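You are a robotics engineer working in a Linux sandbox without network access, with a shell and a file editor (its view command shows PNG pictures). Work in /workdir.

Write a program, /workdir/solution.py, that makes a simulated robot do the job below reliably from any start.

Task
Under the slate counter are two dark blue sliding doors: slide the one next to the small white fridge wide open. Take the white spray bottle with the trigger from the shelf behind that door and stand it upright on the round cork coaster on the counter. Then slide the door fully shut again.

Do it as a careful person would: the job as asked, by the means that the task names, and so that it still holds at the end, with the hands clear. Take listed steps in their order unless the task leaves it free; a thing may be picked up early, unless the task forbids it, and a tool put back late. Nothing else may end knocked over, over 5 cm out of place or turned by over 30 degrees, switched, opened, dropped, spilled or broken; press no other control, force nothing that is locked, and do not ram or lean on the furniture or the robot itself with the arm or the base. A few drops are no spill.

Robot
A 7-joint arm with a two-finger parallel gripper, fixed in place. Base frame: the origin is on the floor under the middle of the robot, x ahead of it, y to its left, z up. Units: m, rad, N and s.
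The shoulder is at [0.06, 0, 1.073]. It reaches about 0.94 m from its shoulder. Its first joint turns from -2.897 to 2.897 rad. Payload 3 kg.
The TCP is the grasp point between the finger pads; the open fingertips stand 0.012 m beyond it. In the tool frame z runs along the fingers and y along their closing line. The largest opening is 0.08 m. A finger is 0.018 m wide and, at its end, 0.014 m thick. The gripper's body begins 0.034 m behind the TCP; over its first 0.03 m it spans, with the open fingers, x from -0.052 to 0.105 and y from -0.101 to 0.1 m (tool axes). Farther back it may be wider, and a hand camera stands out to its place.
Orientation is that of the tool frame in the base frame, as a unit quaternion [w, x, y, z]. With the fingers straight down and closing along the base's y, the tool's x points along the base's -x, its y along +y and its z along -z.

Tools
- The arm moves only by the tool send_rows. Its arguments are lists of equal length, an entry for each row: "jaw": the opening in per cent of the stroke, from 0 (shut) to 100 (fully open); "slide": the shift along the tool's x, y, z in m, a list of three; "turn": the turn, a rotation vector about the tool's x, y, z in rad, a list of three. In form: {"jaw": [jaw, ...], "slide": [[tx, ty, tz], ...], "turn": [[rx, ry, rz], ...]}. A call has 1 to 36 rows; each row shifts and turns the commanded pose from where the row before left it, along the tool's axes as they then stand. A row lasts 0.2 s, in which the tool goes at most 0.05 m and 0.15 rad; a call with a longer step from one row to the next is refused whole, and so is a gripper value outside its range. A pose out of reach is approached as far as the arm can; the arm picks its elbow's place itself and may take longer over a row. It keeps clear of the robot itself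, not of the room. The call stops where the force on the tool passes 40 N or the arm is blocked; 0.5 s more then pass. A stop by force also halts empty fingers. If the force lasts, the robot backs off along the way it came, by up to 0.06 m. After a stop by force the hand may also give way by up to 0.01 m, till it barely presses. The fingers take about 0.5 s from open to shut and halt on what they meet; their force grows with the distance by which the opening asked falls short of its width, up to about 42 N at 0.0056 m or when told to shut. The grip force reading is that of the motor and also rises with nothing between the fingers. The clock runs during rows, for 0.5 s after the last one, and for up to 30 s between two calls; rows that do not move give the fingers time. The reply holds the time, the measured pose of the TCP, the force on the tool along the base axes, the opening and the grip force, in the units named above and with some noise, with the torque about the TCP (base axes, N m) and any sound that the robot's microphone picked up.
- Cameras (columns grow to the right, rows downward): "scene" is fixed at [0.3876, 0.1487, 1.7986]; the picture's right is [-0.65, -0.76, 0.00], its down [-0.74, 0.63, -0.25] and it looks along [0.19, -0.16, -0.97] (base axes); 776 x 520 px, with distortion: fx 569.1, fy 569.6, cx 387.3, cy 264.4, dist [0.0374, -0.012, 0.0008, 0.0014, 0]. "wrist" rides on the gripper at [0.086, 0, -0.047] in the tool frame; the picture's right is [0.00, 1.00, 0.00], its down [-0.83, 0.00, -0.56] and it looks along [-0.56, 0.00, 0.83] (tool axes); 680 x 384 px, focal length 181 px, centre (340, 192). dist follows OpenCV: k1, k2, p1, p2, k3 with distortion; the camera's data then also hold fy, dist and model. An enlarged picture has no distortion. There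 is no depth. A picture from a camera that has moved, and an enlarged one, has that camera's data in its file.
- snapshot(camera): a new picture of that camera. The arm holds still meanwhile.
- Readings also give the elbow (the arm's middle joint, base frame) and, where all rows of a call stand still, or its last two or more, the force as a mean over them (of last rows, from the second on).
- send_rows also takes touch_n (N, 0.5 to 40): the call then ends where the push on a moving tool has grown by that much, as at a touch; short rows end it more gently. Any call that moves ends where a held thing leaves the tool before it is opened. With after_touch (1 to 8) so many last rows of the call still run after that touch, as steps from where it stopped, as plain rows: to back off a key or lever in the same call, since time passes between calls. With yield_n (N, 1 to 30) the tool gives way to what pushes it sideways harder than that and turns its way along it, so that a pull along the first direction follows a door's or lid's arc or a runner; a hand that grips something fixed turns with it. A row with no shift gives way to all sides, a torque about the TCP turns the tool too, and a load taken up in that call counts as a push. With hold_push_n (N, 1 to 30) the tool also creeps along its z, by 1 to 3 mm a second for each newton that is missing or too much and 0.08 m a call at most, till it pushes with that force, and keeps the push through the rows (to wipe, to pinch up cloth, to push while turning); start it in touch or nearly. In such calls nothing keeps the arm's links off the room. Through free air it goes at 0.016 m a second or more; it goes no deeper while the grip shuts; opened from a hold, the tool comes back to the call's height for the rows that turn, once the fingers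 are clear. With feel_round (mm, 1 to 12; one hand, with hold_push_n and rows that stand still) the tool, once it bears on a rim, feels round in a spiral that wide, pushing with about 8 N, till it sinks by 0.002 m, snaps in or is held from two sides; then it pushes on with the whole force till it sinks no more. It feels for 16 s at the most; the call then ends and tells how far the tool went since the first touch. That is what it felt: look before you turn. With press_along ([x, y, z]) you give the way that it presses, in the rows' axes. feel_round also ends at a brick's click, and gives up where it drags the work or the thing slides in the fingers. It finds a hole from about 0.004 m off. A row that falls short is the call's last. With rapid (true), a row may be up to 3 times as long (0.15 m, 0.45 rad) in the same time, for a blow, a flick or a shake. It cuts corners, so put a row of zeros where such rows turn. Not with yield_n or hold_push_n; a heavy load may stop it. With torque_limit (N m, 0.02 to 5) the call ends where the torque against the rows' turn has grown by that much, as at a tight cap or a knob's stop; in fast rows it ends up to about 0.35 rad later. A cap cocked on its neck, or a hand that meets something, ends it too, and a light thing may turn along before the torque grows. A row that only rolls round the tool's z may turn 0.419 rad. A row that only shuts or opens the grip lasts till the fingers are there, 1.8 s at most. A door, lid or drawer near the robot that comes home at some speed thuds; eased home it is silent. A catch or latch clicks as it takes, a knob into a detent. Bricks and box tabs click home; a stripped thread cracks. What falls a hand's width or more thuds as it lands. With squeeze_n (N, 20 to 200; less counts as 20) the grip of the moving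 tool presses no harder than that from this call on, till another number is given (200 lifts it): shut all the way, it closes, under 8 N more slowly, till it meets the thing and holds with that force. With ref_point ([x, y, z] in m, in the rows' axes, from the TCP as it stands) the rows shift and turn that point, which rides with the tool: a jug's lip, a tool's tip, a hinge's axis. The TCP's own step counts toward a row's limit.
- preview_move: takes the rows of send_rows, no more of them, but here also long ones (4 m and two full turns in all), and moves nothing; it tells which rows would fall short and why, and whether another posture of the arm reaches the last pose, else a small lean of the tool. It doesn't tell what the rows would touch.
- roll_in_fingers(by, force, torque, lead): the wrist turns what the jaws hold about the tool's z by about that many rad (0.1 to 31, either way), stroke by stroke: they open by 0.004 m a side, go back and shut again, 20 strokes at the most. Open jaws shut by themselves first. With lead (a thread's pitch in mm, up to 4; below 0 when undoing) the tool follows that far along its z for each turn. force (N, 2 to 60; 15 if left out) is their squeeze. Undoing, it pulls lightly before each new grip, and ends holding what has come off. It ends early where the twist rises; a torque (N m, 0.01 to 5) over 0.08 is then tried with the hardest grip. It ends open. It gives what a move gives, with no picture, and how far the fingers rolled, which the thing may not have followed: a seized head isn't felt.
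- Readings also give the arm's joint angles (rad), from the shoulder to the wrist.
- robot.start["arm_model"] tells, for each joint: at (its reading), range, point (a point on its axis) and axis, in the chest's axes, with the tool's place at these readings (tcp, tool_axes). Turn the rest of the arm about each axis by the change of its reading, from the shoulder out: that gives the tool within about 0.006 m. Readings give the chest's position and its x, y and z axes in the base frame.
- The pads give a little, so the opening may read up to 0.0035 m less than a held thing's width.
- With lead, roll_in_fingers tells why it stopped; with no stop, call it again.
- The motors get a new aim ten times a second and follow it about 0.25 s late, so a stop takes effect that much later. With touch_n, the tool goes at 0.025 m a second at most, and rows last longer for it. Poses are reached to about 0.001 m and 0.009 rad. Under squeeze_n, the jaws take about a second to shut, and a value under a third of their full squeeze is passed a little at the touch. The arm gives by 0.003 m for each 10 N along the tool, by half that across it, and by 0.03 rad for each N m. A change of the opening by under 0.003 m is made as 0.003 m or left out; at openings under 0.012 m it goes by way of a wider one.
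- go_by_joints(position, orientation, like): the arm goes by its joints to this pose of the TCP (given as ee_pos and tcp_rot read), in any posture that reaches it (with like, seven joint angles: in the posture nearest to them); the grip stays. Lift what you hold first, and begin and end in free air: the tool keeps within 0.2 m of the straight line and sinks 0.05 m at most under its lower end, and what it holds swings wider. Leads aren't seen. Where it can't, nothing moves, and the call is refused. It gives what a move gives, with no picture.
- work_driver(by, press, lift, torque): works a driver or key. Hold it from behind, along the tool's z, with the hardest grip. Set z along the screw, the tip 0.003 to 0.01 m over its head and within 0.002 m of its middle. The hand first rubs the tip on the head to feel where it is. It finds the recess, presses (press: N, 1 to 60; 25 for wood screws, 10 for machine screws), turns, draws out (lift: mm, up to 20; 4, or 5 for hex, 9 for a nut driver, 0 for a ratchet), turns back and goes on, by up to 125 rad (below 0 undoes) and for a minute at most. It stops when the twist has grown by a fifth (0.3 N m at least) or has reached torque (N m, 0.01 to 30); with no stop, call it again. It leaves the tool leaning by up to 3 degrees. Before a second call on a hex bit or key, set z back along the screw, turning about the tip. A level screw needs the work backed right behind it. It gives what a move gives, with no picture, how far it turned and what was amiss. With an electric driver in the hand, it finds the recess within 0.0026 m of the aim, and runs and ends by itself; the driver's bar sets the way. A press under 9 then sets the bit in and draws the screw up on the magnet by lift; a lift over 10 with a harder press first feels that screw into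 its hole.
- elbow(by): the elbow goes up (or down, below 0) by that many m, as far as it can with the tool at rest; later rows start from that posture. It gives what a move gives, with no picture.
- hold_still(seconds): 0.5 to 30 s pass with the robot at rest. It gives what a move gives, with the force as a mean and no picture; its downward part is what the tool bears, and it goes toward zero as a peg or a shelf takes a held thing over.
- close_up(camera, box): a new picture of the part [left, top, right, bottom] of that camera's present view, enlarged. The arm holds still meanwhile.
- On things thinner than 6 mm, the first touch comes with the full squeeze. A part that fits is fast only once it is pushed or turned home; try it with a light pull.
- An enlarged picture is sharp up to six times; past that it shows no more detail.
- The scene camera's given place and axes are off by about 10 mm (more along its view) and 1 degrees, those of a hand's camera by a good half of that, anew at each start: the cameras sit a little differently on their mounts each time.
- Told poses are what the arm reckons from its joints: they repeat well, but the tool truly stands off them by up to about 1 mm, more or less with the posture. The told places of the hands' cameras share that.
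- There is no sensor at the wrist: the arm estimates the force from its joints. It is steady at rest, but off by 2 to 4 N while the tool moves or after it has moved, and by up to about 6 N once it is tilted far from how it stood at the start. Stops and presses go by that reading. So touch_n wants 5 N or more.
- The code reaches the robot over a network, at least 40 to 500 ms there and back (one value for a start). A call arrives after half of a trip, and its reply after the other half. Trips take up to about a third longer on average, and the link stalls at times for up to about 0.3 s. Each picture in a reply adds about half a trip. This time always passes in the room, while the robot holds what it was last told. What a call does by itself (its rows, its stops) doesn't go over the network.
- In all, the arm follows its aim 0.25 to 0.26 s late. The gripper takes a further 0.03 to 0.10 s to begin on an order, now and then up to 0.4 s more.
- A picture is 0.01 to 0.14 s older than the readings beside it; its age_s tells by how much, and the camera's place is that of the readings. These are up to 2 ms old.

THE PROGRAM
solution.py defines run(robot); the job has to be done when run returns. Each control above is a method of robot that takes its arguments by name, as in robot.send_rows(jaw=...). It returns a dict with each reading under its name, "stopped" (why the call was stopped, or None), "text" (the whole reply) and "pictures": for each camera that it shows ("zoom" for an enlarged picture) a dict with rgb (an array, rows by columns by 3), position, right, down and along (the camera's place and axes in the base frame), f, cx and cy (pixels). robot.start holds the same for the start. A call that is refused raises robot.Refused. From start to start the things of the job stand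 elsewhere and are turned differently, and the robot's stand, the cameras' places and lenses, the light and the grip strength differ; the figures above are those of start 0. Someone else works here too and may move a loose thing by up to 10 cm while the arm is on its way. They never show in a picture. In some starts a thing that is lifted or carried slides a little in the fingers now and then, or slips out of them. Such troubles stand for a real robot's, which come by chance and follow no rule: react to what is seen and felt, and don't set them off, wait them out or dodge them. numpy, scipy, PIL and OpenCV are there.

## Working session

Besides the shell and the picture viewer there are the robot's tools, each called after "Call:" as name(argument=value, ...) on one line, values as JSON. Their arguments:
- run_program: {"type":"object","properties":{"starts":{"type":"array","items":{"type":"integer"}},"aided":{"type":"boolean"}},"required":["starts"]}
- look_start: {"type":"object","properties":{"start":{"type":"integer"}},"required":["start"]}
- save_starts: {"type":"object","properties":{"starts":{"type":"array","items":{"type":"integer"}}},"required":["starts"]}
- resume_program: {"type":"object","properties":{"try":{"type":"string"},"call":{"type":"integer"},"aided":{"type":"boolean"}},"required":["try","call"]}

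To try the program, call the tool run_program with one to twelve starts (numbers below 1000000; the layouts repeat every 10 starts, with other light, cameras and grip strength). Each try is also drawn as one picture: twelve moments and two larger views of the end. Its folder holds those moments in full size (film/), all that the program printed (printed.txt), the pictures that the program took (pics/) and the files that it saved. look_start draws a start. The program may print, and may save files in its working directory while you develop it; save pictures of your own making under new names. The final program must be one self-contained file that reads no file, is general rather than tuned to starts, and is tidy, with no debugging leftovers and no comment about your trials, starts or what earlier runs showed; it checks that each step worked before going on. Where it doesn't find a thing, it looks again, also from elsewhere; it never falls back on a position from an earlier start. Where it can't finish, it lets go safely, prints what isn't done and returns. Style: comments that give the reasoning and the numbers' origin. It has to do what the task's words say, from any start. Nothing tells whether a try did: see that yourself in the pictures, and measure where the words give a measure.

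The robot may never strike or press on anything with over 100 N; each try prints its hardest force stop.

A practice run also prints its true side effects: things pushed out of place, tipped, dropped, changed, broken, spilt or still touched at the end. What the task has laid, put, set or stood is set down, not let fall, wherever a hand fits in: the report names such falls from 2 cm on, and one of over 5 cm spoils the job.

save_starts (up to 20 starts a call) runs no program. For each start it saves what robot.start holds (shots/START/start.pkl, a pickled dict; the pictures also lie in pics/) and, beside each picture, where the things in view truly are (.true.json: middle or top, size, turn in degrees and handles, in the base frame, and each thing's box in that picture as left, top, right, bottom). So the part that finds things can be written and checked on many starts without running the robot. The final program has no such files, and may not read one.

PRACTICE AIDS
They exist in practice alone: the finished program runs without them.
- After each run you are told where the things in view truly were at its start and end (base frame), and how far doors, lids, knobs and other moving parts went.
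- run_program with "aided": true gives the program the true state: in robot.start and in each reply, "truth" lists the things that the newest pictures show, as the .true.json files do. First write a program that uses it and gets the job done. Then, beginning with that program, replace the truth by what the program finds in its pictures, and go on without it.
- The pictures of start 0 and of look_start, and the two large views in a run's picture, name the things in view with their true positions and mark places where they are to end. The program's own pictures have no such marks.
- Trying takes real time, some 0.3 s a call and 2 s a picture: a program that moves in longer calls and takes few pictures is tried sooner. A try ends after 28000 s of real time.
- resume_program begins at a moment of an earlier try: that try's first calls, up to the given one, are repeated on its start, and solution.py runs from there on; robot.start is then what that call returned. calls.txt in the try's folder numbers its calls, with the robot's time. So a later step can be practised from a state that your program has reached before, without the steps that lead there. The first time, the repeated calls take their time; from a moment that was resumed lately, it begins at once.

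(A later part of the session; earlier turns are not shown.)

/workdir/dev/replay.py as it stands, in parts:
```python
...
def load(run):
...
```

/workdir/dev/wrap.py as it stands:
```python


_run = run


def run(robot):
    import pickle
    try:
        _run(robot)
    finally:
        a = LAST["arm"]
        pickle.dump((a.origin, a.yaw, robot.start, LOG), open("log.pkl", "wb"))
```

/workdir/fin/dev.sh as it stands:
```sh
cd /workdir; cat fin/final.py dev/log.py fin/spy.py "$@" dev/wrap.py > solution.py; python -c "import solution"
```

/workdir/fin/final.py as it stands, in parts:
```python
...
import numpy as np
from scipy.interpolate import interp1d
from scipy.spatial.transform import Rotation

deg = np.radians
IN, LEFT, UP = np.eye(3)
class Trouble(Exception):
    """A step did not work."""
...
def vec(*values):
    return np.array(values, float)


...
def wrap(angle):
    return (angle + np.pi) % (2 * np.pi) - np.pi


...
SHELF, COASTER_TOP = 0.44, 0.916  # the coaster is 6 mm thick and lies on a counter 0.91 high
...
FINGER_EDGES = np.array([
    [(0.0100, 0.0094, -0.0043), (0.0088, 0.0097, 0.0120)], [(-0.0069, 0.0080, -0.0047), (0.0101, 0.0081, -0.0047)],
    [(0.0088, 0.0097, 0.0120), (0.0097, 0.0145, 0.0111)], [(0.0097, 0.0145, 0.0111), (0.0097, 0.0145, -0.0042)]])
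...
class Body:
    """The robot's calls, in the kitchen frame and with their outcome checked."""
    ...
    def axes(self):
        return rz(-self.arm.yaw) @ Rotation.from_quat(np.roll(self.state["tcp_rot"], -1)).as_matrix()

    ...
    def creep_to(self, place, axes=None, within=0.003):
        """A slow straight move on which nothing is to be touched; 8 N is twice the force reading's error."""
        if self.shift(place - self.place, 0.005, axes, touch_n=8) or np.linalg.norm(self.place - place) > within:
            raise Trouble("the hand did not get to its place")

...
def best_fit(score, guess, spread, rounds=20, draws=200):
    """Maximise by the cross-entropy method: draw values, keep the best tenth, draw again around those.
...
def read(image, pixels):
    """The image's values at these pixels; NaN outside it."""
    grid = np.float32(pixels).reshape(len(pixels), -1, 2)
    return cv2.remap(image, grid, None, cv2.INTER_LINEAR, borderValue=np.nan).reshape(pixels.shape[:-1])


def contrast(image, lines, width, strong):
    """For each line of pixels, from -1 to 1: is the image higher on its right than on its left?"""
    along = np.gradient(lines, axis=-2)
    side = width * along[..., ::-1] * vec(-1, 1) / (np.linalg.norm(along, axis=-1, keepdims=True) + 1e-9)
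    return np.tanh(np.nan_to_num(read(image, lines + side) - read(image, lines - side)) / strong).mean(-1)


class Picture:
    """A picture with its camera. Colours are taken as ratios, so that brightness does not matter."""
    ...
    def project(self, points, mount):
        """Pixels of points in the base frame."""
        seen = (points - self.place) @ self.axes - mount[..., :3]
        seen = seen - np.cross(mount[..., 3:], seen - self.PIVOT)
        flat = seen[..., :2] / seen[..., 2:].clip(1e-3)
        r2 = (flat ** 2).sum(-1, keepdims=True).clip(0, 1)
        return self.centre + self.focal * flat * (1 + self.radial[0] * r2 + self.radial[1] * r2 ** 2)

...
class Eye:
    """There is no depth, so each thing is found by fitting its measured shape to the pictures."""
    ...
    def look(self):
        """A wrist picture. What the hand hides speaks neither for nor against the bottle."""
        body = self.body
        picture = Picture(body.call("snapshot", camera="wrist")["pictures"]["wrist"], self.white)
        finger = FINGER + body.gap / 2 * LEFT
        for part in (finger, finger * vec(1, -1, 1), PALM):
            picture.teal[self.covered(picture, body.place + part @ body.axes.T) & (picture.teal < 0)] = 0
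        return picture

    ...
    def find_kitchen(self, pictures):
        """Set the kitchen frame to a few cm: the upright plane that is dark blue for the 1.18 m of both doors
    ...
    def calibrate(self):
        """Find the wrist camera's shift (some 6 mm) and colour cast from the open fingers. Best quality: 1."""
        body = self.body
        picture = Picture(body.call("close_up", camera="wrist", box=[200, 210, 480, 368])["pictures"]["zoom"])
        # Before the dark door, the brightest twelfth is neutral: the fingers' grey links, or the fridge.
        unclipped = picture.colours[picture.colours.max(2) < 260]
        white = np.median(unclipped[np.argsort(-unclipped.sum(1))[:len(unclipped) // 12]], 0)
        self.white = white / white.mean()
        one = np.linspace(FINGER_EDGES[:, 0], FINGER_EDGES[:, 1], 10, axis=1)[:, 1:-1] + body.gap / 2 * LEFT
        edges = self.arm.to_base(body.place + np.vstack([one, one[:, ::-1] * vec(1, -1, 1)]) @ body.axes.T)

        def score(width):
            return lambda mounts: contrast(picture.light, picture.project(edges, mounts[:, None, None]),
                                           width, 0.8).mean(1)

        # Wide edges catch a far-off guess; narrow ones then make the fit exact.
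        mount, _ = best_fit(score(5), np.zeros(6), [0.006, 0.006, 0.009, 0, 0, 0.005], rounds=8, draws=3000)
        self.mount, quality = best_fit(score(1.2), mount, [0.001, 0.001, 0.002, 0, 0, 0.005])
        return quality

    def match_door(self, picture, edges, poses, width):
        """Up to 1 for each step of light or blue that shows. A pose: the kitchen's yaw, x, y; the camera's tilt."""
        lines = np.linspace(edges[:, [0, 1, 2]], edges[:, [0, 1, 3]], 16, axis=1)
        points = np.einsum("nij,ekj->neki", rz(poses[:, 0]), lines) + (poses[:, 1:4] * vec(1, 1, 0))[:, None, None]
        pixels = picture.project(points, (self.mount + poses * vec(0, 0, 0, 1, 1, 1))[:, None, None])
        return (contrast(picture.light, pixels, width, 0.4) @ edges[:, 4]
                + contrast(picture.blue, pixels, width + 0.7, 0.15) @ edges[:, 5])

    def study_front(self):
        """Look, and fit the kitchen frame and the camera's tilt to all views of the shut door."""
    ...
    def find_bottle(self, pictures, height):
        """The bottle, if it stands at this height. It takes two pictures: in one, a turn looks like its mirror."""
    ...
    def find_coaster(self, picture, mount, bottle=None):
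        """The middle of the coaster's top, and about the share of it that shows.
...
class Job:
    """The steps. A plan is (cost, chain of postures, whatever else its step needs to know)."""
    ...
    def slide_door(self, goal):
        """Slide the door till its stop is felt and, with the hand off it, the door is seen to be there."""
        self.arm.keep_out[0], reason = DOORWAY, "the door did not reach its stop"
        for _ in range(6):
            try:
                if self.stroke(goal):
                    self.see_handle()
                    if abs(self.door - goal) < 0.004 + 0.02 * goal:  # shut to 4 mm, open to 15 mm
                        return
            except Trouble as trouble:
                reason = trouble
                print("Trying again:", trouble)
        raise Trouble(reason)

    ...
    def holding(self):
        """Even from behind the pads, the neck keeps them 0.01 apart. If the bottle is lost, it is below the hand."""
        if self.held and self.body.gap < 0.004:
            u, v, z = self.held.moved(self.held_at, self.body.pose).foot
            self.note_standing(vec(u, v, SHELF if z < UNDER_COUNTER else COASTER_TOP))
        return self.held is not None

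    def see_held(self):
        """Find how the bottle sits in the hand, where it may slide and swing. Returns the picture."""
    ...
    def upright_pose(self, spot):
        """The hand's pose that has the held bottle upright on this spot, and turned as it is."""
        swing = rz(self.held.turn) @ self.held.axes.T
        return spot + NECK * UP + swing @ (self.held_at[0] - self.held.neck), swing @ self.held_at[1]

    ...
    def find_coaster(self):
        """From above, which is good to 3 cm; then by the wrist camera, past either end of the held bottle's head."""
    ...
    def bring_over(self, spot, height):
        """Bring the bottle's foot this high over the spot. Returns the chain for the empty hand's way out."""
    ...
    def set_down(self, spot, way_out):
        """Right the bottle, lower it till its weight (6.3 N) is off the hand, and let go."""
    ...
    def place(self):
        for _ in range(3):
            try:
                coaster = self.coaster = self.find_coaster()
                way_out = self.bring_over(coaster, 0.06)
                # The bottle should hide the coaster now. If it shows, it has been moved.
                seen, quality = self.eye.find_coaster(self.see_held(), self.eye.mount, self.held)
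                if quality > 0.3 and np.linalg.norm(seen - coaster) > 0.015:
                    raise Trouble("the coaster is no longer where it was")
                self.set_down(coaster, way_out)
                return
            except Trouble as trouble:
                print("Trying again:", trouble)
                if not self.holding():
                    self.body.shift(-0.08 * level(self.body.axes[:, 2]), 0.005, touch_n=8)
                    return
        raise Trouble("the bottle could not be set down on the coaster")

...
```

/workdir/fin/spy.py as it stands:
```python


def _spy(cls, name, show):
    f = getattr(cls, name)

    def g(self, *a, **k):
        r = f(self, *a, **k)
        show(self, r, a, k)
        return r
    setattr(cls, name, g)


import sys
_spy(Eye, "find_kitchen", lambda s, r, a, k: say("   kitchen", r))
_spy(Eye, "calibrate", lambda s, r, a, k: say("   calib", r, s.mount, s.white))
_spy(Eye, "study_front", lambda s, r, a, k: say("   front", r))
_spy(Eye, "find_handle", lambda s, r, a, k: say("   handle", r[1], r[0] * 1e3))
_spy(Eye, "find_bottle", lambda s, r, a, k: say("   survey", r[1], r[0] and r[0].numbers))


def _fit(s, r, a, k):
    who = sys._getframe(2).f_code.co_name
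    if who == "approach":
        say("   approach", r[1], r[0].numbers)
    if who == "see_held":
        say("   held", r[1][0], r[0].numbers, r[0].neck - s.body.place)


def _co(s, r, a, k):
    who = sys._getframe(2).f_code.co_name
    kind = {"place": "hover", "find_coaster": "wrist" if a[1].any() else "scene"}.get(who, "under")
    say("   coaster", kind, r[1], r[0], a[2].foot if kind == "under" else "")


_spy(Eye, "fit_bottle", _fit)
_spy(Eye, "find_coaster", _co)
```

```bash
cd /workdir; cat > dev/cal1.py <<'E'
import sys,pickle,time; sys.path.insert(0,'/workdir/fin')
from final import *
import final
np.set_printoptions(precision=4,suppress=True,linewidth=200)
Z=pickle.load(open('dev/zooms.pkl','rb'))
class Rob:
    class Refused(Exception): pass
def setup(z):
    name,st,s,rep=z
    r=Rob(); r.start=st; b=Body(r); b.state=s
    picture=Picture(rep['pictures']['zoom'])
    one = np.linspace(FINGER_EDGES[:, 0], FINGER_EDGES[:, 1], 10, axis=1)[:, 1:-1] + b.gap / 2 * LEFT
    edges = b.place + np.vstack([one, one[:, ::-1] * vec(1, -1, 1)]) @ b.axes.T
    def score(width,strong=0.8):
        return lambda mounts: contrast(picture.light, picture.project(edges, mounts[:, None, None]), width, strong).mean(1)
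    return b,picture,edges,score
if __name__=='__main__':
    res={}
    for z in Z:
        b,picture,edges,score=setup(z)
        t=time.time()
        m,_=best_fit(score(5), np.zeros(6), [0.006, 0.006, 0.009, 0, 0, 0.005], rounds=8, draws=3000)
        m0,q0=best_fit(score(1.2), m, [0.001, 0.001, 0.002, 0, 0, 0.005])
        t=time.time()-t
        g=np.mgrid[-0.018:0.0181:0.001,-0.018:0.0181:0.001,-0.027:0.0271:0.002].reshape(3,-1).T
        g=np.c_[g,np.zeros((len(g),3))]
        s=np.concatenate([score(3)(c) for c in np.array_split(g,4)])
        fits=[]
        for _ in range(6):
            k=s.argmax(); fits.append(best_fit(score(1.2),g[k],[0.001, 0.001, 0.002, 0, 0, 0.005]))
            s[np.linalg.norm((g-g[k])[:,:3]/[1,1,2],axis=1)<0.003]=-9
        fits.sort(key=lambda f:-f[1])
        other=[f for f in fits if np.linalg.norm((f[0]-fits[0][0])[:3])>0.003]
        res[z[0]]=fits[0]
        print(z[0],'old %.2f'%q0,m0[:3],'best %.2f'%fits[0][1],fits[0][0][[0,1,2,5]],'2nd %.2f'%(other[0][1] if other else 0),'%.1fs'%t,'<<<<' if np.linalg.norm((m0-fits[0][0])[:3])>0.002 else '',flush=True)
    pickle.dump(res,open('dev/calbest.pkl','wb'))
E
timeout 570 python dev/cal1.py
```

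```text
011_start0 old 0.72 [ 0.001  -0.0022  0.0022] best 0.72 [ 0.001  -0.0022  0.0022  0.0023] 2nd 0.00 0.2s 
011_start3 old 0.71 [-0.0005 -0.0019  0.0009] best 0.71 [-0.0005 -0.0019  0.0009 -0.0122] 2nd 0.33 0.2s 
012_start1 old 0.75 [-0.0021 -0.0043  0.0042] best 0.75 [-0.0021 -0.0043  0.0042 -0.0017] 2nd 0.00 0.2s 
012_start10 old 0.80 [-0.0013  0.0014 -0.0124] best 0.80 [-0.0013  0.0014 -0.0124  0.0056] 2nd 0.42 0.2s 
012_start13 old 0.78 [-0.0046 -0.0032  0.0016] best 0.78 [-0.0046 -0.0032  0.0016  0.0082] 2nd 0.36 0.2s 
012_start16 old 0.82 [-0.0035 -0.0029 -0.0103] best 0.82 [-0.0035 -0.0029 -0.0103 -0.0005] 2nd 0.43 0.2s 
012_start2 old 0.70 [-0.0021  0.0044 -0.0011] best 0.70 [-0.0021  0.0044 -0.0011 -0.0026] 2nd 0.39 0.2s 
012_start22 old 0.79 [ 0.     -0.0002  0.002 ] best 0.79 [ 0.     -0.0002  0.002   0.0029] 2nd 0.45 0.2s 
012_start4 old 0.71 [ 0.0034 -0.0004 -0.0087] best 0.71 [ 0.0034 -0.0004 -0.0087 -0.0025] 2nd 0.36 0.2s 
012_start5 old 0.71 [ 0.0038 -0.0033  0.0018] best 0.71 [ 0.0038 -0.0033  0.0018  0.0056] 2nd 0.39 0.2s 
012_start6 old 0.78 [0.0012 0.0032 0.0021] best 0.78 [0.0012 0.0032 0.0021 0.006 ] 2nd 0.42 0.2s 
012_start7 old 0.77 [-0.0026 -0.0052  0.0045] best 0.77 [-0.0026 -0.0052  0.0045 -0.0056] 2nd 0.41 0.2s 
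012_start8 old 0.67 [-0.0008 -0.0058 -0.0026] best 0.67 [-0.0008 -0.0058 -0.0026 -0.01  ] 2nd 0.38 0.2s 
012_start9 old 0.54 [-0.0003  0.0052  0.0103] best 0.54 [-0.0003  0.0052  0.0103 -0.0038] 2nd 0.24 0.2s 
013_start0 old 0.71 [ 0.001  -0.0028  0.0016] best 0.71 [ 0.001  -0.0028  0.0016 -0.0007] 2nd 0.21 0.2s 
013_start13 old 0.79 [-0.0049 -0.0034  0.0016] best 0.79 [-0.0049 -0.0034  0.0016  0.0102] 2nd 0.33 0.2s 
013_start22 old 0.78 [-0.     -0.0008  0.0015] best 0.78 [-0.     -0.0008  0.0015  0.001 ] 2nd 0.38 0.2s 
013_start5 old 0.72 [ 0.0039 -0.0031  0.0015] best 0.72 [ 0.0039 -0.0031  0.0015  0.0041] 2nd 0.38 0.2s 
014_start41 old 0.46 [ 0.0014 -0.0049  0.0112] best 0.46 [ 0.0014 -0.0049  0.0112  0.0006] 2nd 0.26 0.2s 
014_start43 old 0.66 [-0.0051  0.0078 -0.0039] best 0.66 [-0.0051  0.0078 -0.0039 -0.0049] 2nd 0.38 0.2s 
014_start44 old 0.73 [-0.0022 -0.0016  0.0039] best 0.73 [-0.0022 -0.0016  0.0039  0.006 ] 2nd 0.36 0.2s 
014_start45 old 0.76 [ 0.0037 -0.0009  0.0039] best 0.76 [ 0.0037 -0.0009  0.0039 -0.014 ] 2nd 0.41 0.2s 
014_start46 old 0.56 [-0.0019 -0.0026 -0.0129] best 0.56 [-0.0019 -0.0027 -0.013   0.0032] 2nd 0.38 0.2s 
014_start47 old 0.59 [0.003  0.0001 0.0136] best 0.59 [ 0.003   0.0001  0.0136 -0.0083] 2nd 0.27 0.2s 
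014_start48 old 0.63 [-0.0046 -0.0039 -0.0057] best 0.63 [-0.0046 -0.0039 -0.0057 -0.0091] 2nd 0.35 0.2s 
014_start49 old 0.77 [-0.0037  0.0035  0.0015] best 0.77 [-0.0037  0.0035  0.0015 -0.0009] 2nd 0.46 0.2s 
014_start52 old 0.71 [ 0.0089 -0.0023 -0.0087] best 0.71 [ 0.0089 -0.0023 -0.0087 -0.0065] 2nd 0.38 0.2s 
014_start53 old 0.70 [-0.0018 -0.0017  0.0059] best 0.70 [-0.0018 -0.0017  0.0059  0.0097] 2nd 0.42 0.2s 
015_start60 old 0.73 [-0.0017 -0.0033  0.0025] best 0.73 [-0.0017 -0.0033  0.0025 -0.0097] 2nd 0.37 0.2s 
015_start61 old 0.66 [0.0003 0.007  0.0067] best 0.66 [0.0003 0.007  0.0067 0.0012] 2nd 0.32 0.2s 
015_start62 old 0.77 [-0.0044 -0.0015 -0.0184] best 0.77 [-0.0044 -0.0015 -0.0184 -0.0032] 2nd 0.45 0.2s 
015_start63 old 0.76 [-0.0019 -0.001  -0.0037] best 0.76 [-0.0019 -0.001  -0.0037 -0.014 ] 2nd 0.38 0.2s 
015_start64 old 0.73 [ 0.0019 -0.0052  0.0098] best 0.73 [ 0.0018 -0.0052  0.0098  0.001 ] 2nd 0.37 0.2s 
015_start66 old 0.60 [-0.0064  0.001  -0.0033] best 0.60 [-0.0064  0.001  -0.0033  0.0057] 2nd 0.43 0.2s 
015_start69 old 0.67 [-0.0024 -0.0012  0.0004] best 0.67 [-0.0024 -0.0012  0.0004 -0.0043] 2nd 0.35 0.2s 
016_start60 old 0.74 [-0.0018 -0.0031  0.0025] best 0.74 [-0.0018 -0.0031  0.0025 -0.0151] 2nd 0.38 0.2s 
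016_start62 old 0.76 [-0.0043 -0.0016 -0.0184] best 0.76 [-0.0043 -0.0016 -0.0184 -0.0028] 2nd 0.42 0.2s 
016_start64 old 0.73 [ 0.0019 -0.005   0.0098] best 0.73 [ 0.0019 -0.005   0.0098 -0.0005] 2nd 0.37 0.2s 
016_start66 old 0.63 [-0.007   0.0007 -0.0036] best 0.63 [-0.007   0.0007 -0.0036  0.0049] 2nd 0.42 0.2s 
016_start68 old 0.69 [ 0.0025 -0.0058  0.0055] best 0.69 [ 0.0025 -0.0058  0.0055 -0.0025] 2nd 0.20 0.2s 
016_start69 old 0.68 [-0.0023 -0.0013  0.0005] best 0.68 [-0.0023 -0.0013  0.0005 -0.0033] 2nd 0.35 0.2s 
017_start100 old 0.75 [ 0.0007 -0.0041 -0.0091] best 0.75 [ 0.0007 -0.0041 -0.0091 -0.0042] 2nd 0.39 0.2s 
017_start101 old 0.73 [-0.002   0.0006 -0.0072] best 0.73 [-0.002   0.0006 -0.0072  0.0006] 2nd 0.39 0.2s 
017_start102 old 0.75 [-0.0005 -0.0051  0.002 ] best 0.75 [-0.0005 -0.0051  0.002   0.0146] 2nd 0.35 0.2s 
017_start103 old 0.57 [ 0.0042 -0.0019 -0.0047] best 0.57 [ 0.0042 -0.0019 -0.0047  0.0007] 2nd 0.40 0.2s 
017_start104 old 0.64 [-0.002   0.0003 -0.0011] best 0.64 [-0.002   0.0003 -0.0011  0.0099] 2nd 0.28 0.2s 
017_start105 old 0.79 [ 0.0027 -0.0034 -0.005 ] best 0.79 [ 0.0027 -0.0034 -0.005  -0.0009] 2nd 0.41 0.2s 
017_start106 old 0.55 [-0.0034 -0.001   0.0038] best 0.55 [-0.0034 -0.001   0.0038 -0.0017] 2nd 0.40 0.2s 
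017_start107 old 0.70 [ 0.0002  0.002  -0.0028] best 0.70 [ 0.0002  0.002  -0.0028  0.0088] 2nd 0.43 0.2s 
017_start108 old 0.63 [-0.0048 -0.0012 -0.0064] best 0.63 [-0.0048 -0.0012 -0.0064 -0.0061] 2nd 0.43 0.2s 
017_start109 old 0.64 [ 0.0016  0.     -0.0022] best 0.64 [ 0.0016  0.     -0.0022  0.0067] 2nd 0.30 0.2s 
025_start102 old 0.74 [-0.0004 -0.0048  0.0012] best 0.74 [-0.0004 -0.0048  0.0012  0.0151] 2nd 0.35 0.2s 
025_start108 old 0.64 [-0.005  -0.0008 -0.0062] best 0.64 [-0.005  -0.0008 -0.0062 -0.0037] 2nd 0.43 0.2s 
025_start110 old 0.73 [-0.0014 -0.003   0.0045] best 0.73 [-0.0014 -0.003   0.0045 -0.0018] 2nd 0.34 0.2s 
025_start111 old 0.61 [0.001  0.0011 0.0013] best 0.61 [ 0.001   0.0011  0.0013 -0.0093] 2nd 0.38 0.2s 
025_start112 old 0.75 [ 0.0016  0.0009 -0.0028] best 0.75 [ 0.0016  0.0009 -0.0028  0.0071] 2nd 0.24 0.2s 
025_start113 old 0.57 [-0.0061 -0.0002 -0.0034] best 0.57 [-0.0061 -0.0002 -0.0034  0.0089] 2nd 0.39 0.2s 
025_start114 old 0.72 [ 0.0013 -0.001  -0.0124] best 0.72 [ 0.0013 -0.001  -0.0124 -0.0094] 2nd 0.37 0.2s 
025_start115 old 0.74 [-0.0056 -0.001   0.0049] best 0.74 [-0.0056 -0.001   0.0049 -0.0112] 2nd 0.37 0.2s 
025_start116 old 0.61 [ 0.0043  0.0027 -0.0048] best 0.61 [ 0.0043  0.0027 -0.0048  0.005 ] 2nd 0.43 0.2s 
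025_start117 old 0.60 [ 0.0027 -0.0063  0.0015] best 0.60 [ 0.0027 -0.0063  0.0015  0.0059] 2nd 0.30 0.2s 
025_start118 old 0.50 [-0.0025 -0.0058  0.0017] best 0.50 [-0.0025 -0.0058  0.0017  0.012 ] 2nd 0.35 0.2s 
025_start119 old 0.51 [-0.0052 -0.003  -0.0029] best 0.51 [-0.0052 -0.003  -0.0029 -0.008 ] 2nd 0.27 0.2s 
029_start120 old 0.55 [ 0.0019 -0.002   0.0069] best 0.56 [ 0.0019 -0.002   0.0069 -0.013 ] 2nd 0.32 0.2s 
029_start121 old 0.65 [ 0.0006  0.0023 -0.0057] best 0.65 [ 0.0006  0.0023 -0.0057 -0.0125] 2nd 0.38 0.2s 
029_start122 old 0.65 [-0.0025 -0.0002  0.0064] best 0.65 [-0.0025 -0.0002  0.0064 -0.0057] 2nd 0.35 0.2s 
029_start123 old 0.56 [-0.0009 -0.0009  0.0005] best 0.56 [-0.0009 -0.0009  0.0005 -0.0077] 2nd 0.30 0.2s 
029_start124 old 0.58 [ 0.0031 -0.0016 -0.0051] best 0.58 [ 0.0031 -0.0016 -0.0051 -0.0059] 2nd 0.23 0.2s 
029_start125 old 0.74 [ 0.0034 -0.0014 -0.0016] best 0.74 [ 0.0034 -0.0014 -0.0016  0.0085] 2nd 0.38 0.2s 
029_start126 old 0.56 [ 0.0046 -0.0032 -0.0027] best 0.56 [ 0.0046 -0.0032 -0.0027 -0.0122] 2nd 0.27 0.2s 
029_start127 old 0.67 [-0.0047 -0.0091  0.0083] best 0.67 [-0.0047 -0.0091  0.0083 -0.0023] 2nd 0.30 0.2s 
029_start128 old 0.80 [ 0.0021 -0.0047 -0.0088] best 0.80 [ 0.0021 -0.0047 -0.0088 -0.0003] 2nd 0.43 0.2s 
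029_start129 old 0.77 [-0.0005 -0.0024  0.0079] best 0.77 [-0.0005 -0.0024  0.0079 -0.0025] 2nd 0.35 0.2s 
029_start130 old 0.71 [ 0.0035  0.0006 -0.0085] best 0.71 [ 0.0035  0.0006 -0.0085  0.0094] 2nd 0.39 0.2s 
029_start131 old 0.56 [ 0.0018 -0.0001 -0.0181] best 0.56 [ 0.0018 -0.0001 -0.0181 -0.0037] 2nd 0.40 0.2s 
033_start14207 old 0.76 [-0.0028  0.0038  0.0011] best 0.76 [-0.0028  0.0038  0.0011 -0.0054] 2nd 0.40 0.2s 
033_start26683 old 0.61 [0.0023 0.0006 0.0004] best 0.61 [0.0023 0.0006 0.0004 0.0085] 2nd 0.29 0.2s 
033_start3375 old 0.40 [ 0.006  -0.0047  0.0099] best 0.40 [ 0.006  -0.0047  0.0099 -0.0023] 2nd 0.26 0.2s 
033_start39769 old 0.56 [0.003  0.0041 0.005 ] best 0.56 [0.003  0.0041 0.005  0.0072] 2nd 0.26 0.2s 
033_start420015 old 0.53 [ 0.003  -0.0024  0.006 ] best 0.53 [ 0.003  -0.0024  0.006   0.016 ] 2nd 0.37 0.2s 
033_start48210 old 0.73 [ 0.0043 -0.0044  0.0001] best 0.73 [ 0.0043 -0.0044  0.0001  0.0077] 2nd 0.37 0.2s 
033_start51834 old 0.61 [ 0.0026  0.0017 -0.0001] best 0.61 [ 0.0026  0.0017 -0.0001  0.0087] 2nd 0.42 0.2s 
033_start68946 old 0.74 [ 0.0068 -0.0051 -0.0132] best 0.74 [ 0.0068 -0.0051 -0.0132 -0.0036] 2nd 0.41 0.2s 
033_start7351 old 0.60 [-0.0052  0.0025  0.0052] best 0.60 [-0.0052  0.0025  0.0052 -0.0094] 2nd 0.36 0.2s 
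033_start777703 old 0.80 [-0.0026 -0.0026 -0.0031] best 0.80 [-0.0026 -0.0026 -0.0031 -0.0004] 2nd 0.43 0.2s 
033_start83558 old 0.49 [-0.009  -0.0035  0.0056] best 0.58 [-0.0087 -0.0032  0.0052  0.0065] 2nd 0.41 0.2s 
033_start90412 old 0.73 [0.0012 0.0003 0.0066] best 0.73 [0.0012 0.0003 0.0066 0.0058] 2nd 0.37 0.2s 
038_start102 old 0.75 [-0.0003 -0.0052  0.0016] best 0.75 [-0.0003 -0.0052  0.0017  0.016 ] 2nd 0.35 0.2s 
038_start108 old 0.64 [-0.0048 -0.001  -0.0064] best 0.64 [-0.0048 -0.001  -0.0064 -0.0079] 2nd 0.43 0.2s 
038_start115 old 0.73 [-0.0055 -0.0009  0.005 ] best 0.73 [-0.0055 -0.0009  0.005  -0.01  ] 2nd 0.37 0.2s 
038_start200 old 0.76 [-0.0013 -0.0061 -0.0128] best 0.76 [-0.0012 -0.0061 -0.0128  0.0001] 2nd 0.38 0.2s 
038_start201 old 0.73 [-0.0008 -0.003  -0.0043] best 0.73 [-0.0008 -0.003  -0.0043  0.0014] 2nd 0.39 0.2s 
038_start203 old 0.76 [-0.0049  0.0021 -0.0085] best 0.76 [-0.0049  0.0021 -0.0085 -0.0017] 2nd 0.40 0.2s 
038_start204 old 0.77 [ 0.0016 -0.0022 -0.0076] best 0.77 [ 0.0016 -0.0022 -0.0076  0.0098] 2nd 0.42 0.2s 
038_start206 old 0.72 [-0.0054 -0.0008 -0.0012] best 0.72 [-0.0054 -0.0008 -0.0012  0.0046] 2nd 0.30 0.2s 
038_start207 old 0.64 [ 0.0013  0.0041 -0.0032] best 0.64 [ 0.0013  0.0041 -0.0032  0.0056] 2nd 0.42 0.2s 
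038_start219 old 0.59 [-0.0001  0.0018 -0.008 ] best 0.59 [-0.0001  0.0018 -0.008   0.0113] 2nd 0.42 0.2s 
038_start3375 old 0.40 [ 0.0056 -0.004   0.0101] best 0.40 [ 0.0056 -0.004   0.0101 -0.0021] 2nd 0.24 0.2s 
038_start39769 old 0.55 [0.0029 0.0042 0.005 ] best 0.55 [0.0029 0.0042 0.005  0.0031] 2nd 0.38 0.2s 
039_start200 old 0.76 [-0.0017 -0.0061 -0.0128] best 0.76 [-0.0017 -0.0061 -0.0128  0.0009] 2nd 0.39 0.2s 
039_start207 old 0.63 [ 0.0015  0.004  -0.0033] best 0.63 [ 0.0015  0.004  -0.0033  0.0059] 2nd 0.42 0.2s 
040_start300 old 0.61 [-0.0003  0.0038  0.0041] best 0.61 [-0.0003  0.0038  0.0041  0.0061] 2nd 0.42 0.2s 
040_start311 old 0.63 [ 0.0048 -0.0016 -0.0012] best 0.63 [ 0.0048 -0.0016 -0.0012  0.0004] 2nd 0.36 0.2s 
040_start322 old 0.81 [-0.0034 -0.0079 -0.0078] best 0.81 [-0.0034 -0.0079 -0.0078 -0.0022] 2nd 0.39 0.2s 
040_start333 old 0.53 [ 0.0054 -0.0036  0.0024] best 0.53 [ 0.0054 -0.0036  0.0024  0.0001] 2nd 0.38 0.2s 
040_start344 old 0.58 [-0.0011  0.0057  0.015 ] best 0.58 [-0.0011  0.0057  0.015  -0.0042] 2nd 0.30 0.2s 
040_start355 old 0.73 [ 0.0043 -0.0018  0.0025] best 0.73 [ 0.0043 -0.0018  0.0025  0.0143] 2nd 0.33 0.2s 
040_start366 old 0.55 [-0.0003 -0.0006  0.0128] best 0.55 [-0.0003 -0.0006  0.0128 -0.008 ] 2nd 0.33 0.2s 
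040_start377 old 0.74 [-0.0034 -0.0107 -0.0089] best 0.74 [-0.0034 -0.0107 -0.0089 -0.0049] 2nd 0.37 0.2s 
040_start388 old 0.63 [-0.005  -0.0009 -0.0133] best 0.63 [-0.005  -0.0009 -0.0133  0.0004] 2nd 0.46 0.2s 
040_start399 old 0.56 [ 0.0009 -0.0007 -0.0022] best 0.57 [ 0.0009 -0.0007 -0.0022 -0.0041] 2nd 0.26 0.2s 
040_start415 old 0.81 [-0.0012 -0.002  -0.0098] best 0.81 [-0.0012 -0.002  -0.0098 -0.01  ] 2nd 0.42 0.2s 
040_start428 old 0.58 [ 0.0009 -0.0025  0.0059] best 0.58 [ 0.0009 -0.0025  0.0059  0.0006] 2nd 0.30 0.2s 
041_start300 old 0.61 [-0.0004  0.0039  0.0042] best 0.61 [-0.0004  0.0039  0.0042  0.0032] 2nd 0.30 0.2s 
041_start311 old 0.64 [ 0.0048 -0.0019 -0.0015] best 0.64 [ 0.0048 -0.0019 -0.0015 -0.0044] 2nd 0.26 0.2s 
041_start322 old 0.81 [-0.0032 -0.0079 -0.0078] best 0.81 [-0.0032 -0.0079 -0.0078 -0.0043] 2nd 0.42 0.2s 
041_start333 old 0.53 [ 0.0055 -0.0038  0.0023] best 0.53 [ 0.0055 -0.0038  0.0023 -0.001 ] 2nd 0.37 0.2s 
041_start366 old 0.33 [ 0.005  -0.0036  0.0045] best 0.55 [-0.0003 -0.0005  0.0128 -0.0064] 2nd 0.32 0.2s <<<<
041_start399 old 0.56 [ 0.0013 -0.0009 -0.0019] best 0.56 [ 0.0013 -0.0009 -0.0019 -0.0026] 2nd 0.27 0.2s 
```

```bash
cd /workdir; cp fin/final.py fin/final_v3.py; python - <<'E'
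p='fin/final.py'; s=open(p).read()
old=s[s.index("        # Wide edges catch a far-off guess;"):s.index("    def match_door")]
new='''        # One edge is easily taken for another. So try each shift up to thrice the stated error, with wide edges
        # that catch a near miss, and make the six best peaks exact with narrow ones.
        grid = np.moveaxis(np.mgrid[-12:13, -12:13, -18:19:2, :1, :1, :1], 0, -1)[:, :, :, 0, 0, 0] * 0.0015
        rough = score(3.5)(grid.reshape(-1, 6)).reshape(grid.shape[:3])
        peaks = rough == maximum_filter(rough, 3)
        self.mount, quality = max((best_fit(score(1.2), peak, [0.001, 0.001, 0.002, 0, 0, 0.008])
                                   for peak in grid[peaks][np.argsort(-rough[peaks])[:6]]), key=lambda fit: fit[1])
        return quality

'''
s=s.replace(old,new).replace("from scipy.interpolate import interp1d\n","from scipy.interpolate import interp1d\nfrom scipy.ndimage import maximum_filter\n")
old=s[s.index("                coaster = self.coaster = self.find_coaster()"):s.index("                return\n            except Trouble as trouble:\n                print(\"Trying again:\", trouble)\n                if not self.holding():")]
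new='''                self.coaster = self.find_coaster()
                self.set_down(self.coaster, self.bring_over(self.coaster, 0.06))
'''
s=s.replace(old,new)
s=s.replace('''        body = self.body
        body.creep_to(*self.upright_pose(spot + 0.02 * UP))
        self.see_held()
        body.creep_to(*self.upright_pose(spot + 0.012 * UP))
''','''        body = self.body
        for height in (0.02, 0.012):  # it may swing as it is righted, so look twice
            self.see_held()
            body.creep_to(*self.upright_pose(spot + height * UP))
''')
open(p,'w').write(s)
E
cat > dev/cal2.py <<'E'
import sys; sys.path.insert(0,'/workdir/dev')
from cal1 import *
import copy
best=pickle.load(open('dev/calbest.pkl','rb')); rng=np.random.default_rng(int(sys.argv[1])); bad=n=0; t=time.time()
for z in Z[int(sys.argv[1])::2]:
    name,st,s,rep=z
    for k in range(4):
        r=Rob(); r.start=st; b=Body(r); b.state=s; e=Eye(b)
        d=dict(rep['pictures']['zoom']); m=best[name][0]
        want=m[:3] if k==0 else (rng.normal(size=3)*[0.005,0.005,0.009]).clip([-.016,-.016,-.025],[.016,.016,.025])
        d['position']=np.array(d['position'])+(m[:3]-want)@np.array([d['right'],d['down'],d['along']])
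        b.call=lambda *a,**k:{'pictures':{'zoom':d}}
        q=e.calibrate(); n+=1
        if np.linalg.norm(e.mount[:3]-want)>0.001 or q<best[name][1]-0.03: bad+=1; print(name,k,want,e.mount,round(q,2),round(best[name][1],2))
print(bad,'of',n,(time.time()-t)/n,'s each')
E
(OMP_NUM_THREADS=1 python dev/cal2.py 0 & OMP_NUM_THREADS=1 python dev/cal2.py 1; wait); grep -h "survey" runs/0[234]*/trace.txt | grep -v "\[0\]" | sed 's/.*survey \[//; s/\].*//' | awk '{m=($1<$2)?$1:$2; printf "%.1f\n", m-0.05}' | sort -n | uniq -c;  grep "survey" runs/0[234]*/trace.txt | grep -v 041_start366 | awk -F'[][]' '{split($2,a," "); if (a[1]<0.85||a[2]<0.85) print}' | cut -c1-130
```

```text
0 of 236 0.29026929705829946 s each
017_start103 0 [ 0.0042 -0.0019 -0.0047] [ 0.0037 -0.0005 -0.0039  0.      0.      0.0212] 0.48 0.57
1 of 240 0.29513359467188516 s each
      2 0.4
      8 0.5
      8 0.6
     15 0.8
    150 0.9
runs/025_start115/trace.txt:   survey [0] None
runs/025_start115/trace.txt:   survey [0] None
runs/025_start115/trace.txt:   survey [0] None
runs/025_start115/trace.txt:   survey [0] None
runs/033_start7351/trace.txt:   survey [0.84 0.98] [ 0.1854  0.2536  1.1059  0.      0.     -0.6662]
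```

```bash
cd /workdir; python - <<'E'
p='fin/final.py'; s=open(p).read()
old=s[s.index("        grid = np.moveaxis(np.mgrid[-12:13"):s.index("    def match_door")]
new='''        grid = 0.0015 * np.mgrid[-12:13, -12:13, -18:19:2, :1, :1, :1].squeeze().transpose(1, 2, 3, 0)
        rough = score(3.5)(grid.reshape(-1, 6)).reshape(grid.shape[:3])
        peaks = rough == maximum_filter(rough, 3)
        fits = [best_fit(score(1.2), peak, [0.001, 0.001, 0.002, 0, 0, 0.008], draws=600)
                for peak in grid[peaks][np.argsort(-rough[peaks])[:6]]]
        self.mount, quality = max(fits, key=lambda fit: fit[1])
        return quality

'''
s=s.replace(old,new)
open(p,'w').write(s)
E
(OMP_NUM_THREADS=1 python dev/cal2.py 0 & OMP_NUM_THREADS=1 python dev/cal2.py 1; wait); grep -h "front\|handle" runs/0[234]*/trace.txt | awk '{print $1, ($1=="front")? int($2*2)/2 : int($2*5)/5}' | sort -k1,1 -k2n | uniq -c;  grep -h "kitchen" runs/0[234]*/trace.txt | awk '{print int($2*10)/10}' | sort -n | uniq -c; grep -h "coaster scene" runs/0[234]*/trace.txt | awk '{print int($3*10)/10}' | sort -n | uniq -c
```

```text
0 of 236 0.5908497773994834 s each
0 of 240 0.5953719447056453 s each
      4 front 3
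     37 front 3.5
     50 front 4
     24 front 4.5
     28 front 5
     18 front 5.5
     14 front 6
      8 front 6.5
      7 front 7
     13 front 7.5
      1 front 8
     10 handle 1
     21 handle 1.2
     44 handle 1.4
     67 handle 1.6
    111 handle 1.8
    101 handle 2
     39 handle 2.2
      3 handle 2.4
      1 0.2
      4 0.3
     16 0.4
     41 0.5
      6 0.6
      1 0
      1 0.4
     11 0.8
     47 0.9
     25 1
```

```bash
cd /workdir; cat > dev/seeds.py <<'E'
import sys,pickle,glob,time; sys.path.insert(0,'/workdir/fin')
from final import *
import final
np.set_printoptions(precision=4,suppress=True,linewidth=200)
cv2.setNumThreads(1)
class Rob:
    class Refused(Exception): pass
_rng=np.random.default_rng; SEED=[0]
np.random.default_rng=lambda s=0:_rng(SEED[0])
runs=sorted(f for f in glob.glob('runs/0[234]*/log.pkl') if f.split('/')[1][:3] in ('025','029','033','038','040','041'))[int(sys.argv[1])::2]
for f in runs:
    o,y,st,L=pickle.load(open(f,'rb')); out=[]; t=time.time()
    W=[i for i,l in enumerate(L,1) if l[0]=='snapshot' and 'wrist' in l[1]['pictures']]
    z=[i for i,l in enumerate(L,1) if l[0]=='close_up'][0]
    for seed in range(1,4):
        SEED[0]=seed+int(sys.argv[2])
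        r=Rob(); r.start=st; j=Job(r); b=j.body
        def at(i):
            k=i
            while k>=1 and 'ee_pos' not in L[k-1][1]: k-=1
            b.state=L[k-1][1] if k else st
            b.call=lambda name,**kw: L[i-1][1]
        qk=j.eye.find_kitchen([Picture(p) for p in st['pictures'].values()]); k0=(*(j.arm.origin-o)[:2],j.arm.yaw-y)
        at(z); j.eye.calibrate()
        at(W[0]); q1=j.eye.study_front(); k1=(*(j.arm.origin-o)[:2],j.arm.yaw-y)
        for i in W[1:3]: at(i); q=j.eye.study_front()
        k3=(*(j.arm.origin-o)[:2],j.arm.yaw-y); j.arm.yaw=y
        views=[]
        for i in W[4:6]: at(i); views.append(j.eye.look())
        bt,qs=j.eye.find_bottle(views,SHELF)
        out.append([qk,*k0,q1,*k1,q,*k3,min(qs),*(bt.numbers[[0,1,2,5]] if bt else np.zeros(4))])
    out=np.array(out); sp=np.ptp(out,axis=0); sp[-1]=np.ptp(wrap(out[:,-1]-out[0,-1]))
    print(f.split('/')[1],'k0',np.abs(out[:,1:4]).max(0).round(3),'q1 %.1f'%out[:,4].min(),np.abs(out[:,5:8]).max(0).round(3),'q3 %.1f'%out[:,8].min(),np.abs(out[:,9:12]).max(0).round(4),'bq %.2f'%out[:,12].min(),sp[13:].round(3),'%.0fs'%(time.time()-t),flush=True)
E
export OMP_NUM_THREADS=1 OPENBLAS_NUM_THREADS=1; (timeout 570 python dev/seeds.py 0 0 > dev/s0.txt 2>&1 & timeout 570 python dev/seeds.py 1 0 > dev/s1.txt 2>&1; wait); sort dev/s0.txt dev/s1.txt
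```

```text
025_start102 k0 [0.028 0.01  0.011] q1 7.3 [0.    0.005 0.005] q3 4.4 [0.     0.     0.0032] bq 0.98 [0.   0.   0.   0.01] 15s
025_start108 k0 [0.062 0.037 0.005] q1 6.9 [0.007 0.001 0.015] q3 4.1 [0.     0.     0.0068] bq 0.98 [0.    0.    0.    0.004] 15s
025_start110 k0 [0.01  0.006 0.001] q1 7.8 [0.002 0.002 0.005] q3 4.5 [0.     0.     0.0009] bq 0.96 [0.    0.    0.    0.007] 15s
025_start111 k0 [0.011 0.017 0.007] q1 6.2 [0.006 0.001 0.012] q3 3.7 [0.     0.     0.0005] bq 0.98 [0.    0.    0.    0.002] 14s
025_start112 k0 [0.014 0.016 0.009] q1 7.1 [0.    0.001 0.01 ] q3 4.2 [0.     0.     0.0054] bq 0.97 [0.    0.    0.    0.002] 14s
025_start113 k0 [0.01  0.035 0.007] q1 6.0 [0.002 0.001 0.007] q3 3.7 [0.0001 0.     0.0006] bq 0.96 [0.    0.    0.    0.001] 14s
025_start114 k0 [0.002 0.048 0.   ] q1 6.9 [0.004 0.003 0.011] q3 4.3 [0.     0.     0.0048] bq 0.98 [0. 0. 0. 0.] 14s
025_start115 k0 [0.05  0.046 0.008] q1 7.8 [0.002 0.001 0.006] q3 4.3 [0.     0.     0.0028] bq 0.99 [0.    0.    0.    0.004] 14s
025_start116 k0 [0.028 0.022 0.002] q1 6.4 [0.002 0.003 0.015] q3 4.3 [0.     0.     0.0008] bq 0.98 [0.    0.    0.    0.001] 13s
025_start117 k0 [0.029 0.006 0.015] q1 5.0 [0.002 0.002 0.006] q3 3.6 [0.     0.     0.0095] bq 0.99 [0. 0. 0. 0.] 16s
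025_start118 k0 [0.062 0.007 0.024] q1 5.6 [0.005 0.    0.006] q3 3.3 [0.     0.     0.0044] bq 0.98 [0.    0.    0.    0.004] 15s
025_start119 k0 [0.004 0.002 0.009] q1 5.4 [0.004 0.001 0.014] q3 3.5 [0.     0.     0.0047] bq 0.98 [0.002 0.    0.001 0.018] 17s
029_start120 k0 [0.011 0.003 0.009] q1 5.8 [0.004 0.001 0.014] q3 3.9 [0.0001 0.0001 0.006 ] bq 0.99 [0.    0.    0.    0.005] 15s
029_start121 k0 [0.01  0.025 0.012] q1 6.4 [0.003 0.002 0.01 ] q3 3.9 [0.     0.0001 0.0022] bq 0.98 [0.    0.    0.    0.003] 15s
029_start122 k0 [0.02  0.021 0.002] q1 6.5 [0.001 0.003 0.014] q3 3.6 [0.     0.     0.0026] bq 0.97 [0.    0.    0.    0.012] 15s
029_start123 k0 [0.021 0.011 0.007] q1 5.8 [0.004 0.002 0.008] q3 3.6 [0.     0.     0.0005] bq 0.97 [0.    0.    0.    0.001] 14s
029_start124 k0 [0.006 0.013 0.014] q1 5.5 [0.004 0.002 0.011] q3 3.9 [0.0001 0.     0.0056] bq 0.99 [0.    0.    0.    0.002] 14s
029_start125 k0 [0.042 0.011 0.006] q1 7.6 [0.004 0.003 0.007] q3 4.4 [0.     0.     0.0024] bq 0.98 [0.001 0.    0.    0.058] 13s
029_start126 k0 [0.009 0.027 0.009] q1 5.6 [0.003 0.003 0.008] q3 3.8 [0.    0.    0.003] bq 0.96 [0.001 0.    0.    0.022] 14s
029_start127 k0 [0.008 0.028 0.004] q1 7.6 [0.    0.    0.002] q3 4.3 [0.     0.     0.0006] bq 0.99 [0.    0.    0.    0.015] 14s
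029_start128 k0 [0.067 0.03  0.005] q1 6.2 [0.006 0.    0.009] q3 4.2 [0.     0.     0.0041] bq 0.98 [0.    0.    0.    0.001] 13s
029_start129 k0 [0.011 0.054 0.001] q1 7.4 [0.002 0.    0.004] q3 4.5 [0.     0.     0.0019] bq 0.99 [0. 0. 0. 0.] 13s
029_start130 k0 [0.017 0.007 0.01 ] q1 7.5 [0.002 0.001 0.007] q3 4.6 [0.     0.     0.0017] bq 0.98 [0.    0.    0.    0.001] 13s
029_start131 k0 [0.023 0.006 0.007] q1 6.2 [0.004 0.003 0.014] q3 3.8 [0.     0.     0.0019] bq 0.97 [0.    0.    0.    0.006] 13s
033_start14207 k0 [0.005 0.019 0.007] q1 8.1 [0.    0.001 0.002] q3 4.8 [0.     0.     0.0006] bq 0.99 [0.001 0.    0.    0.018] 13s
033_start26683 k0 [0.036 0.025 0.024] q1 6.1 [0.004 0.003 0.005] q3 3.9 [0.0001 0.     0.0013] bq 0.98 [0.    0.    0.    0.005] 14s
033_start3375 k0 [0.019 0.007 0.027] q1 5.5 [0.002 0.001 0.008] q3 3.7 [0.     0.     0.0061] bq 0.98 [0.    0.    0.    0.036] 14s
033_start39769 k0 [0.025 0.014 0.013] q1 5.4 [0.002 0.002 0.005] q3 3.6 [0.     0.     0.0052] bq 0.98 [0.    0.    0.    0.002] 12s
033_start420015 k0 [0.007 0.013 0.029] q1 5.1 [0.004 0.002 0.011] q3 3.4 [0.     0.     0.0074] bq 0.99 [0.    0.    0.    0.001] 14s
033_start48210 k0 [0.019 0.025 0.001] q1 7.1 [0.    0.    0.003] q3 4.2 [0.     0.     0.0037] bq 0.98 [0.    0.    0.    0.001] 14s
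033_start51834 k0 [0.025 0.018 0.004] q1 5.5 [0.004 0.002 0.005] q3 3.9 [0.     0.     0.0023] bq 0.99 [0.    0.    0.    0.001] 13s
033_start68946 k0 [0.044 0.002 0.001] q1 5.6 [0.002 0.001 0.006] q3 4.0 [0.     0.     0.0046] bq 0.98 [0.    0.    0.    0.006] 13s
033_start7351 k0 [0.024 0.005 0.005] q1 6.5 [0.004 0.002 0.012] q3 3.5 [0.     0.     0.0045] bq 0.98 [0.    0.    0.    0.022] 13s
033_start777703 k0 [0.034 0.033 0.002] q1 8.0 [0.001 0.001 0.001] q3 4.6 [0.0002 0.     0.0032] bq 0.96 [0.    0.    0.    0.012] 13s
033_start83558 k0 [0.013 0.008 0.013] q1 5.7 [0.002 0.001 0.004] q3 3.5 [0.0006 0.0009 0.0061] bq 0.99 [0.   0.   0.   0.01] 13s
033_start90412 k0 [0.05  0.018 0.025] q1 6.8 [0.001 0.003 0.004] q3 3.9 [0.    0.    0.004] bq 0.98 [0.    0.    0.    0.005] 13s
038_start102 k0 [0.028 0.01  0.012] q1 7.2 [0.001 0.001 0.006] q3 4.4 [0.0002 0.0004 0.0034] bq 0.98 [0.002 0.001 0.    0.058] 13s
038_start108 k0 [0.061 0.037 0.005] q1 6.9 [0.009 0.001 0.016] q3 4.1 [0.     0.     0.0061] bq 0.98 [0.    0.    0.    0.004] 13s
038_start115 k0 [0.05  0.046 0.008] q1 7.8 [0.003 0.001 0.007] q3 4.3 [0.     0.     0.0037] bq 0.99 [0.    0.    0.    0.005] 14s
038_start200 k0 [0.006 0.016 0.001] q1 7.9 [0.    0.002 0.005] q3 4.5 [0.0006 0.0001 0.0044] bq 0.99 [0.    0.001 0.    0.012] 13s
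038_start201 k0 [0.012 0.004 0.005] q1 6.5 [0.002 0.002 0.011] q3 3.9 [0.     0.     0.0016] bq 0.97 [0. 0. 0. 0.] 13s
038_start203 k0 [0.018 0.023 0.003] q1 6.3 [0.002 0.001 0.003] q3 4.0 [0.0001 0.     0.0048] bq 0.96 [0.    0.    0.    0.021] 13s
038_start204 k0 [0.015 0.012 0.001] q1 7.8 [0.    0.    0.003] q3 4.8 [0.0001 0.     0.0023] bq 0.98 [0.    0.    0.    0.002] 13s
038_start206 k0 [0.039 0.027 0.002] q1 5.4 [0.001 0.001 0.006] q3 3.8 [0.     0.     0.0107] bq 0.98 [0.    0.    0.    0.004] 13s
038_start207 k0 [0.016 0.015 0.014] q1 5.5 [0.002 0.002 0.005] q3 3.8 [0.0005 0.0001 0.0058] bq 0.99 [0.    0.    0.001 0.028] 12s
038_start219 k0 [0.011 0.015 0.008] q1 5.7 [0.003 0.002 0.006] q3 3.8 [0.     0.     0.0014] bq 0.99 [0.    0.    0.    0.001] 13s
038_start3375 k0 [0.019 0.008 0.026] q1 5.5 [0.003 0.001 0.01 ] q3 3.7 [0.     0.     0.0043] bq 0.98 [0.    0.    0.    0.006] 13s
038_start39769 k0 [0.025 0.013 0.012] q1 5.4 [0.004 0.002 0.005] q3 3.5 [0.     0.     0.0011] bq 0.98 [0.   0.   0.   0.01] 12s
040_start300 k0 [0.039 0.003 0.006] q1 5.5 [0.004 0.001 0.012] q3 3.8 [0.0004 0.0001 0.0048] bq 0.98 [0.002 0.    0.001 0.034] 12s
040_start311 k0 [0.009 0.009 0.017] q1 6.2 [0.005 0.    0.006] q3 3.8 [0.     0.     0.0001] bq 0.94 [0.001 0.    0.    0.012] 12s
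040_start322 k0 [0.009 0.016 0.017] q1 7.8 [0.001 0.002 0.   ] q3 4.5 [0.    0.    0.004] bq 0.98 [0.    0.    0.    0.014] 13s
040_start333 k0 [0.006 0.018 0.004] q1 5.7 [0.005 0.002 0.015] q3 3.7 [0.     0.     0.0066] bq 0.99 [0.    0.    0.    0.002] 13s
040_start344 k0 [0.02  0.015 0.013] q1 6.6 [0.    0.002 0.001] q3 4.1 [0.     0.     0.0022] bq 0.98 [0.    0.    0.    0.001] 12s
040_start355 k0 [0.031 0.003 0.001] q1 7.7 [0.003 0.003 0.014] q3 4.5 [0.     0.     0.0023] bq 0.98 [0.    0.    0.    0.003] 12s
040_start366 k0 [0.011 0.014 0.002] q1 5.8 [0.003 0.003 0.015] q3 3.9 [0.     0.     0.0018] bq 0.98 [0.001 0.    0.    0.022] 13s
040_start377 k0 [0.032 0.05  0.006] q1 7.3 [0.    0.    0.003] q3 4.3 [0.     0.     0.0025] bq 0.99 [0.001 0.    0.    0.03 ] 14s
040_start388 k0 [0.018 0.017 0.006] q1 6.4 [0.004 0.005 0.014] q3 4.4 [0.     0.     0.0121] bq 0.99 [0.001 0.    0.    0.024] 13s
040_start399 k0 [0.013 0.033 0.005] q1 6.0 [0.004 0.002 0.009] q3 3.8 [0.     0.     0.0005] bq 0.98 [0.001 0.    0.    0.021] 13s
040_start415 k0 [0.02  0.011 0.006] q1 8.0 [0.    0.    0.001] q3 4.7 [0. 0. 0.] bq 0.99 [0.    0.    0.    0.001] 12s
040_start428 k0 [0.027 0.001 0.002] q1 6.1 [0.004 0.002 0.014] q3 3.9 [0.     0.     0.0016] bq 0.97 [0.    0.    0.    0.055] 12s
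041_start300 k0 [0.038 0.003 0.006] q1 5.5 [0.002 0.001 0.011] q3 3.8 [0.     0.     0.0053] bq 0.99 [0.    0.    0.    0.003] 12s
041_start311 k0 [0.009 0.009 0.017] q1 6.2 [0.006 0.    0.003] q3 3.8 [0.     0.     0.0003] bq 0.96 [0.    0.    0.    0.001] 13s
041_start322 k0 [0.009 0.016 0.017] q1 7.9 [0.001 0.002 0.001] q3 4.4 [0.    0.    0.003] bq 0.98 [0.    0.    0.    0.011] 13s
041_start333 k0 [0.007 0.018 0.004] q1 5.8 [0.006 0.002 0.015] q3 3.8 [0.     0.     0.0012] bq 0.98 [0.    0.    0.    0.008] 13s
041_start366 k0 [0.012 0.007 0.002] q1 5.7 [0.002 0.005 0.015] q3 4.0 [0.0007 0.0081 0.0024] bq 0.98 [0.    0.    0.    0.006] 15s
041_start399 k0 [0.014 0.033 0.004] q1 6.0 [0.005 0.002 0.01 ] q3 3.7 [0.    0.    0.001] bq 0.98 [0.    0.    0.    0.002] 14s
```

```bash
cd /workdir; cat > dev/inject2.py <<'E'


_fc = Job.find_coaster


def _coaster(self):
    _fc(self)
    raise Trouble("the coaster was not found")


Job.find_coaster = _coaster
E
bash fin/dev.sh dev/inject2.py
```

```text
(no output)
```

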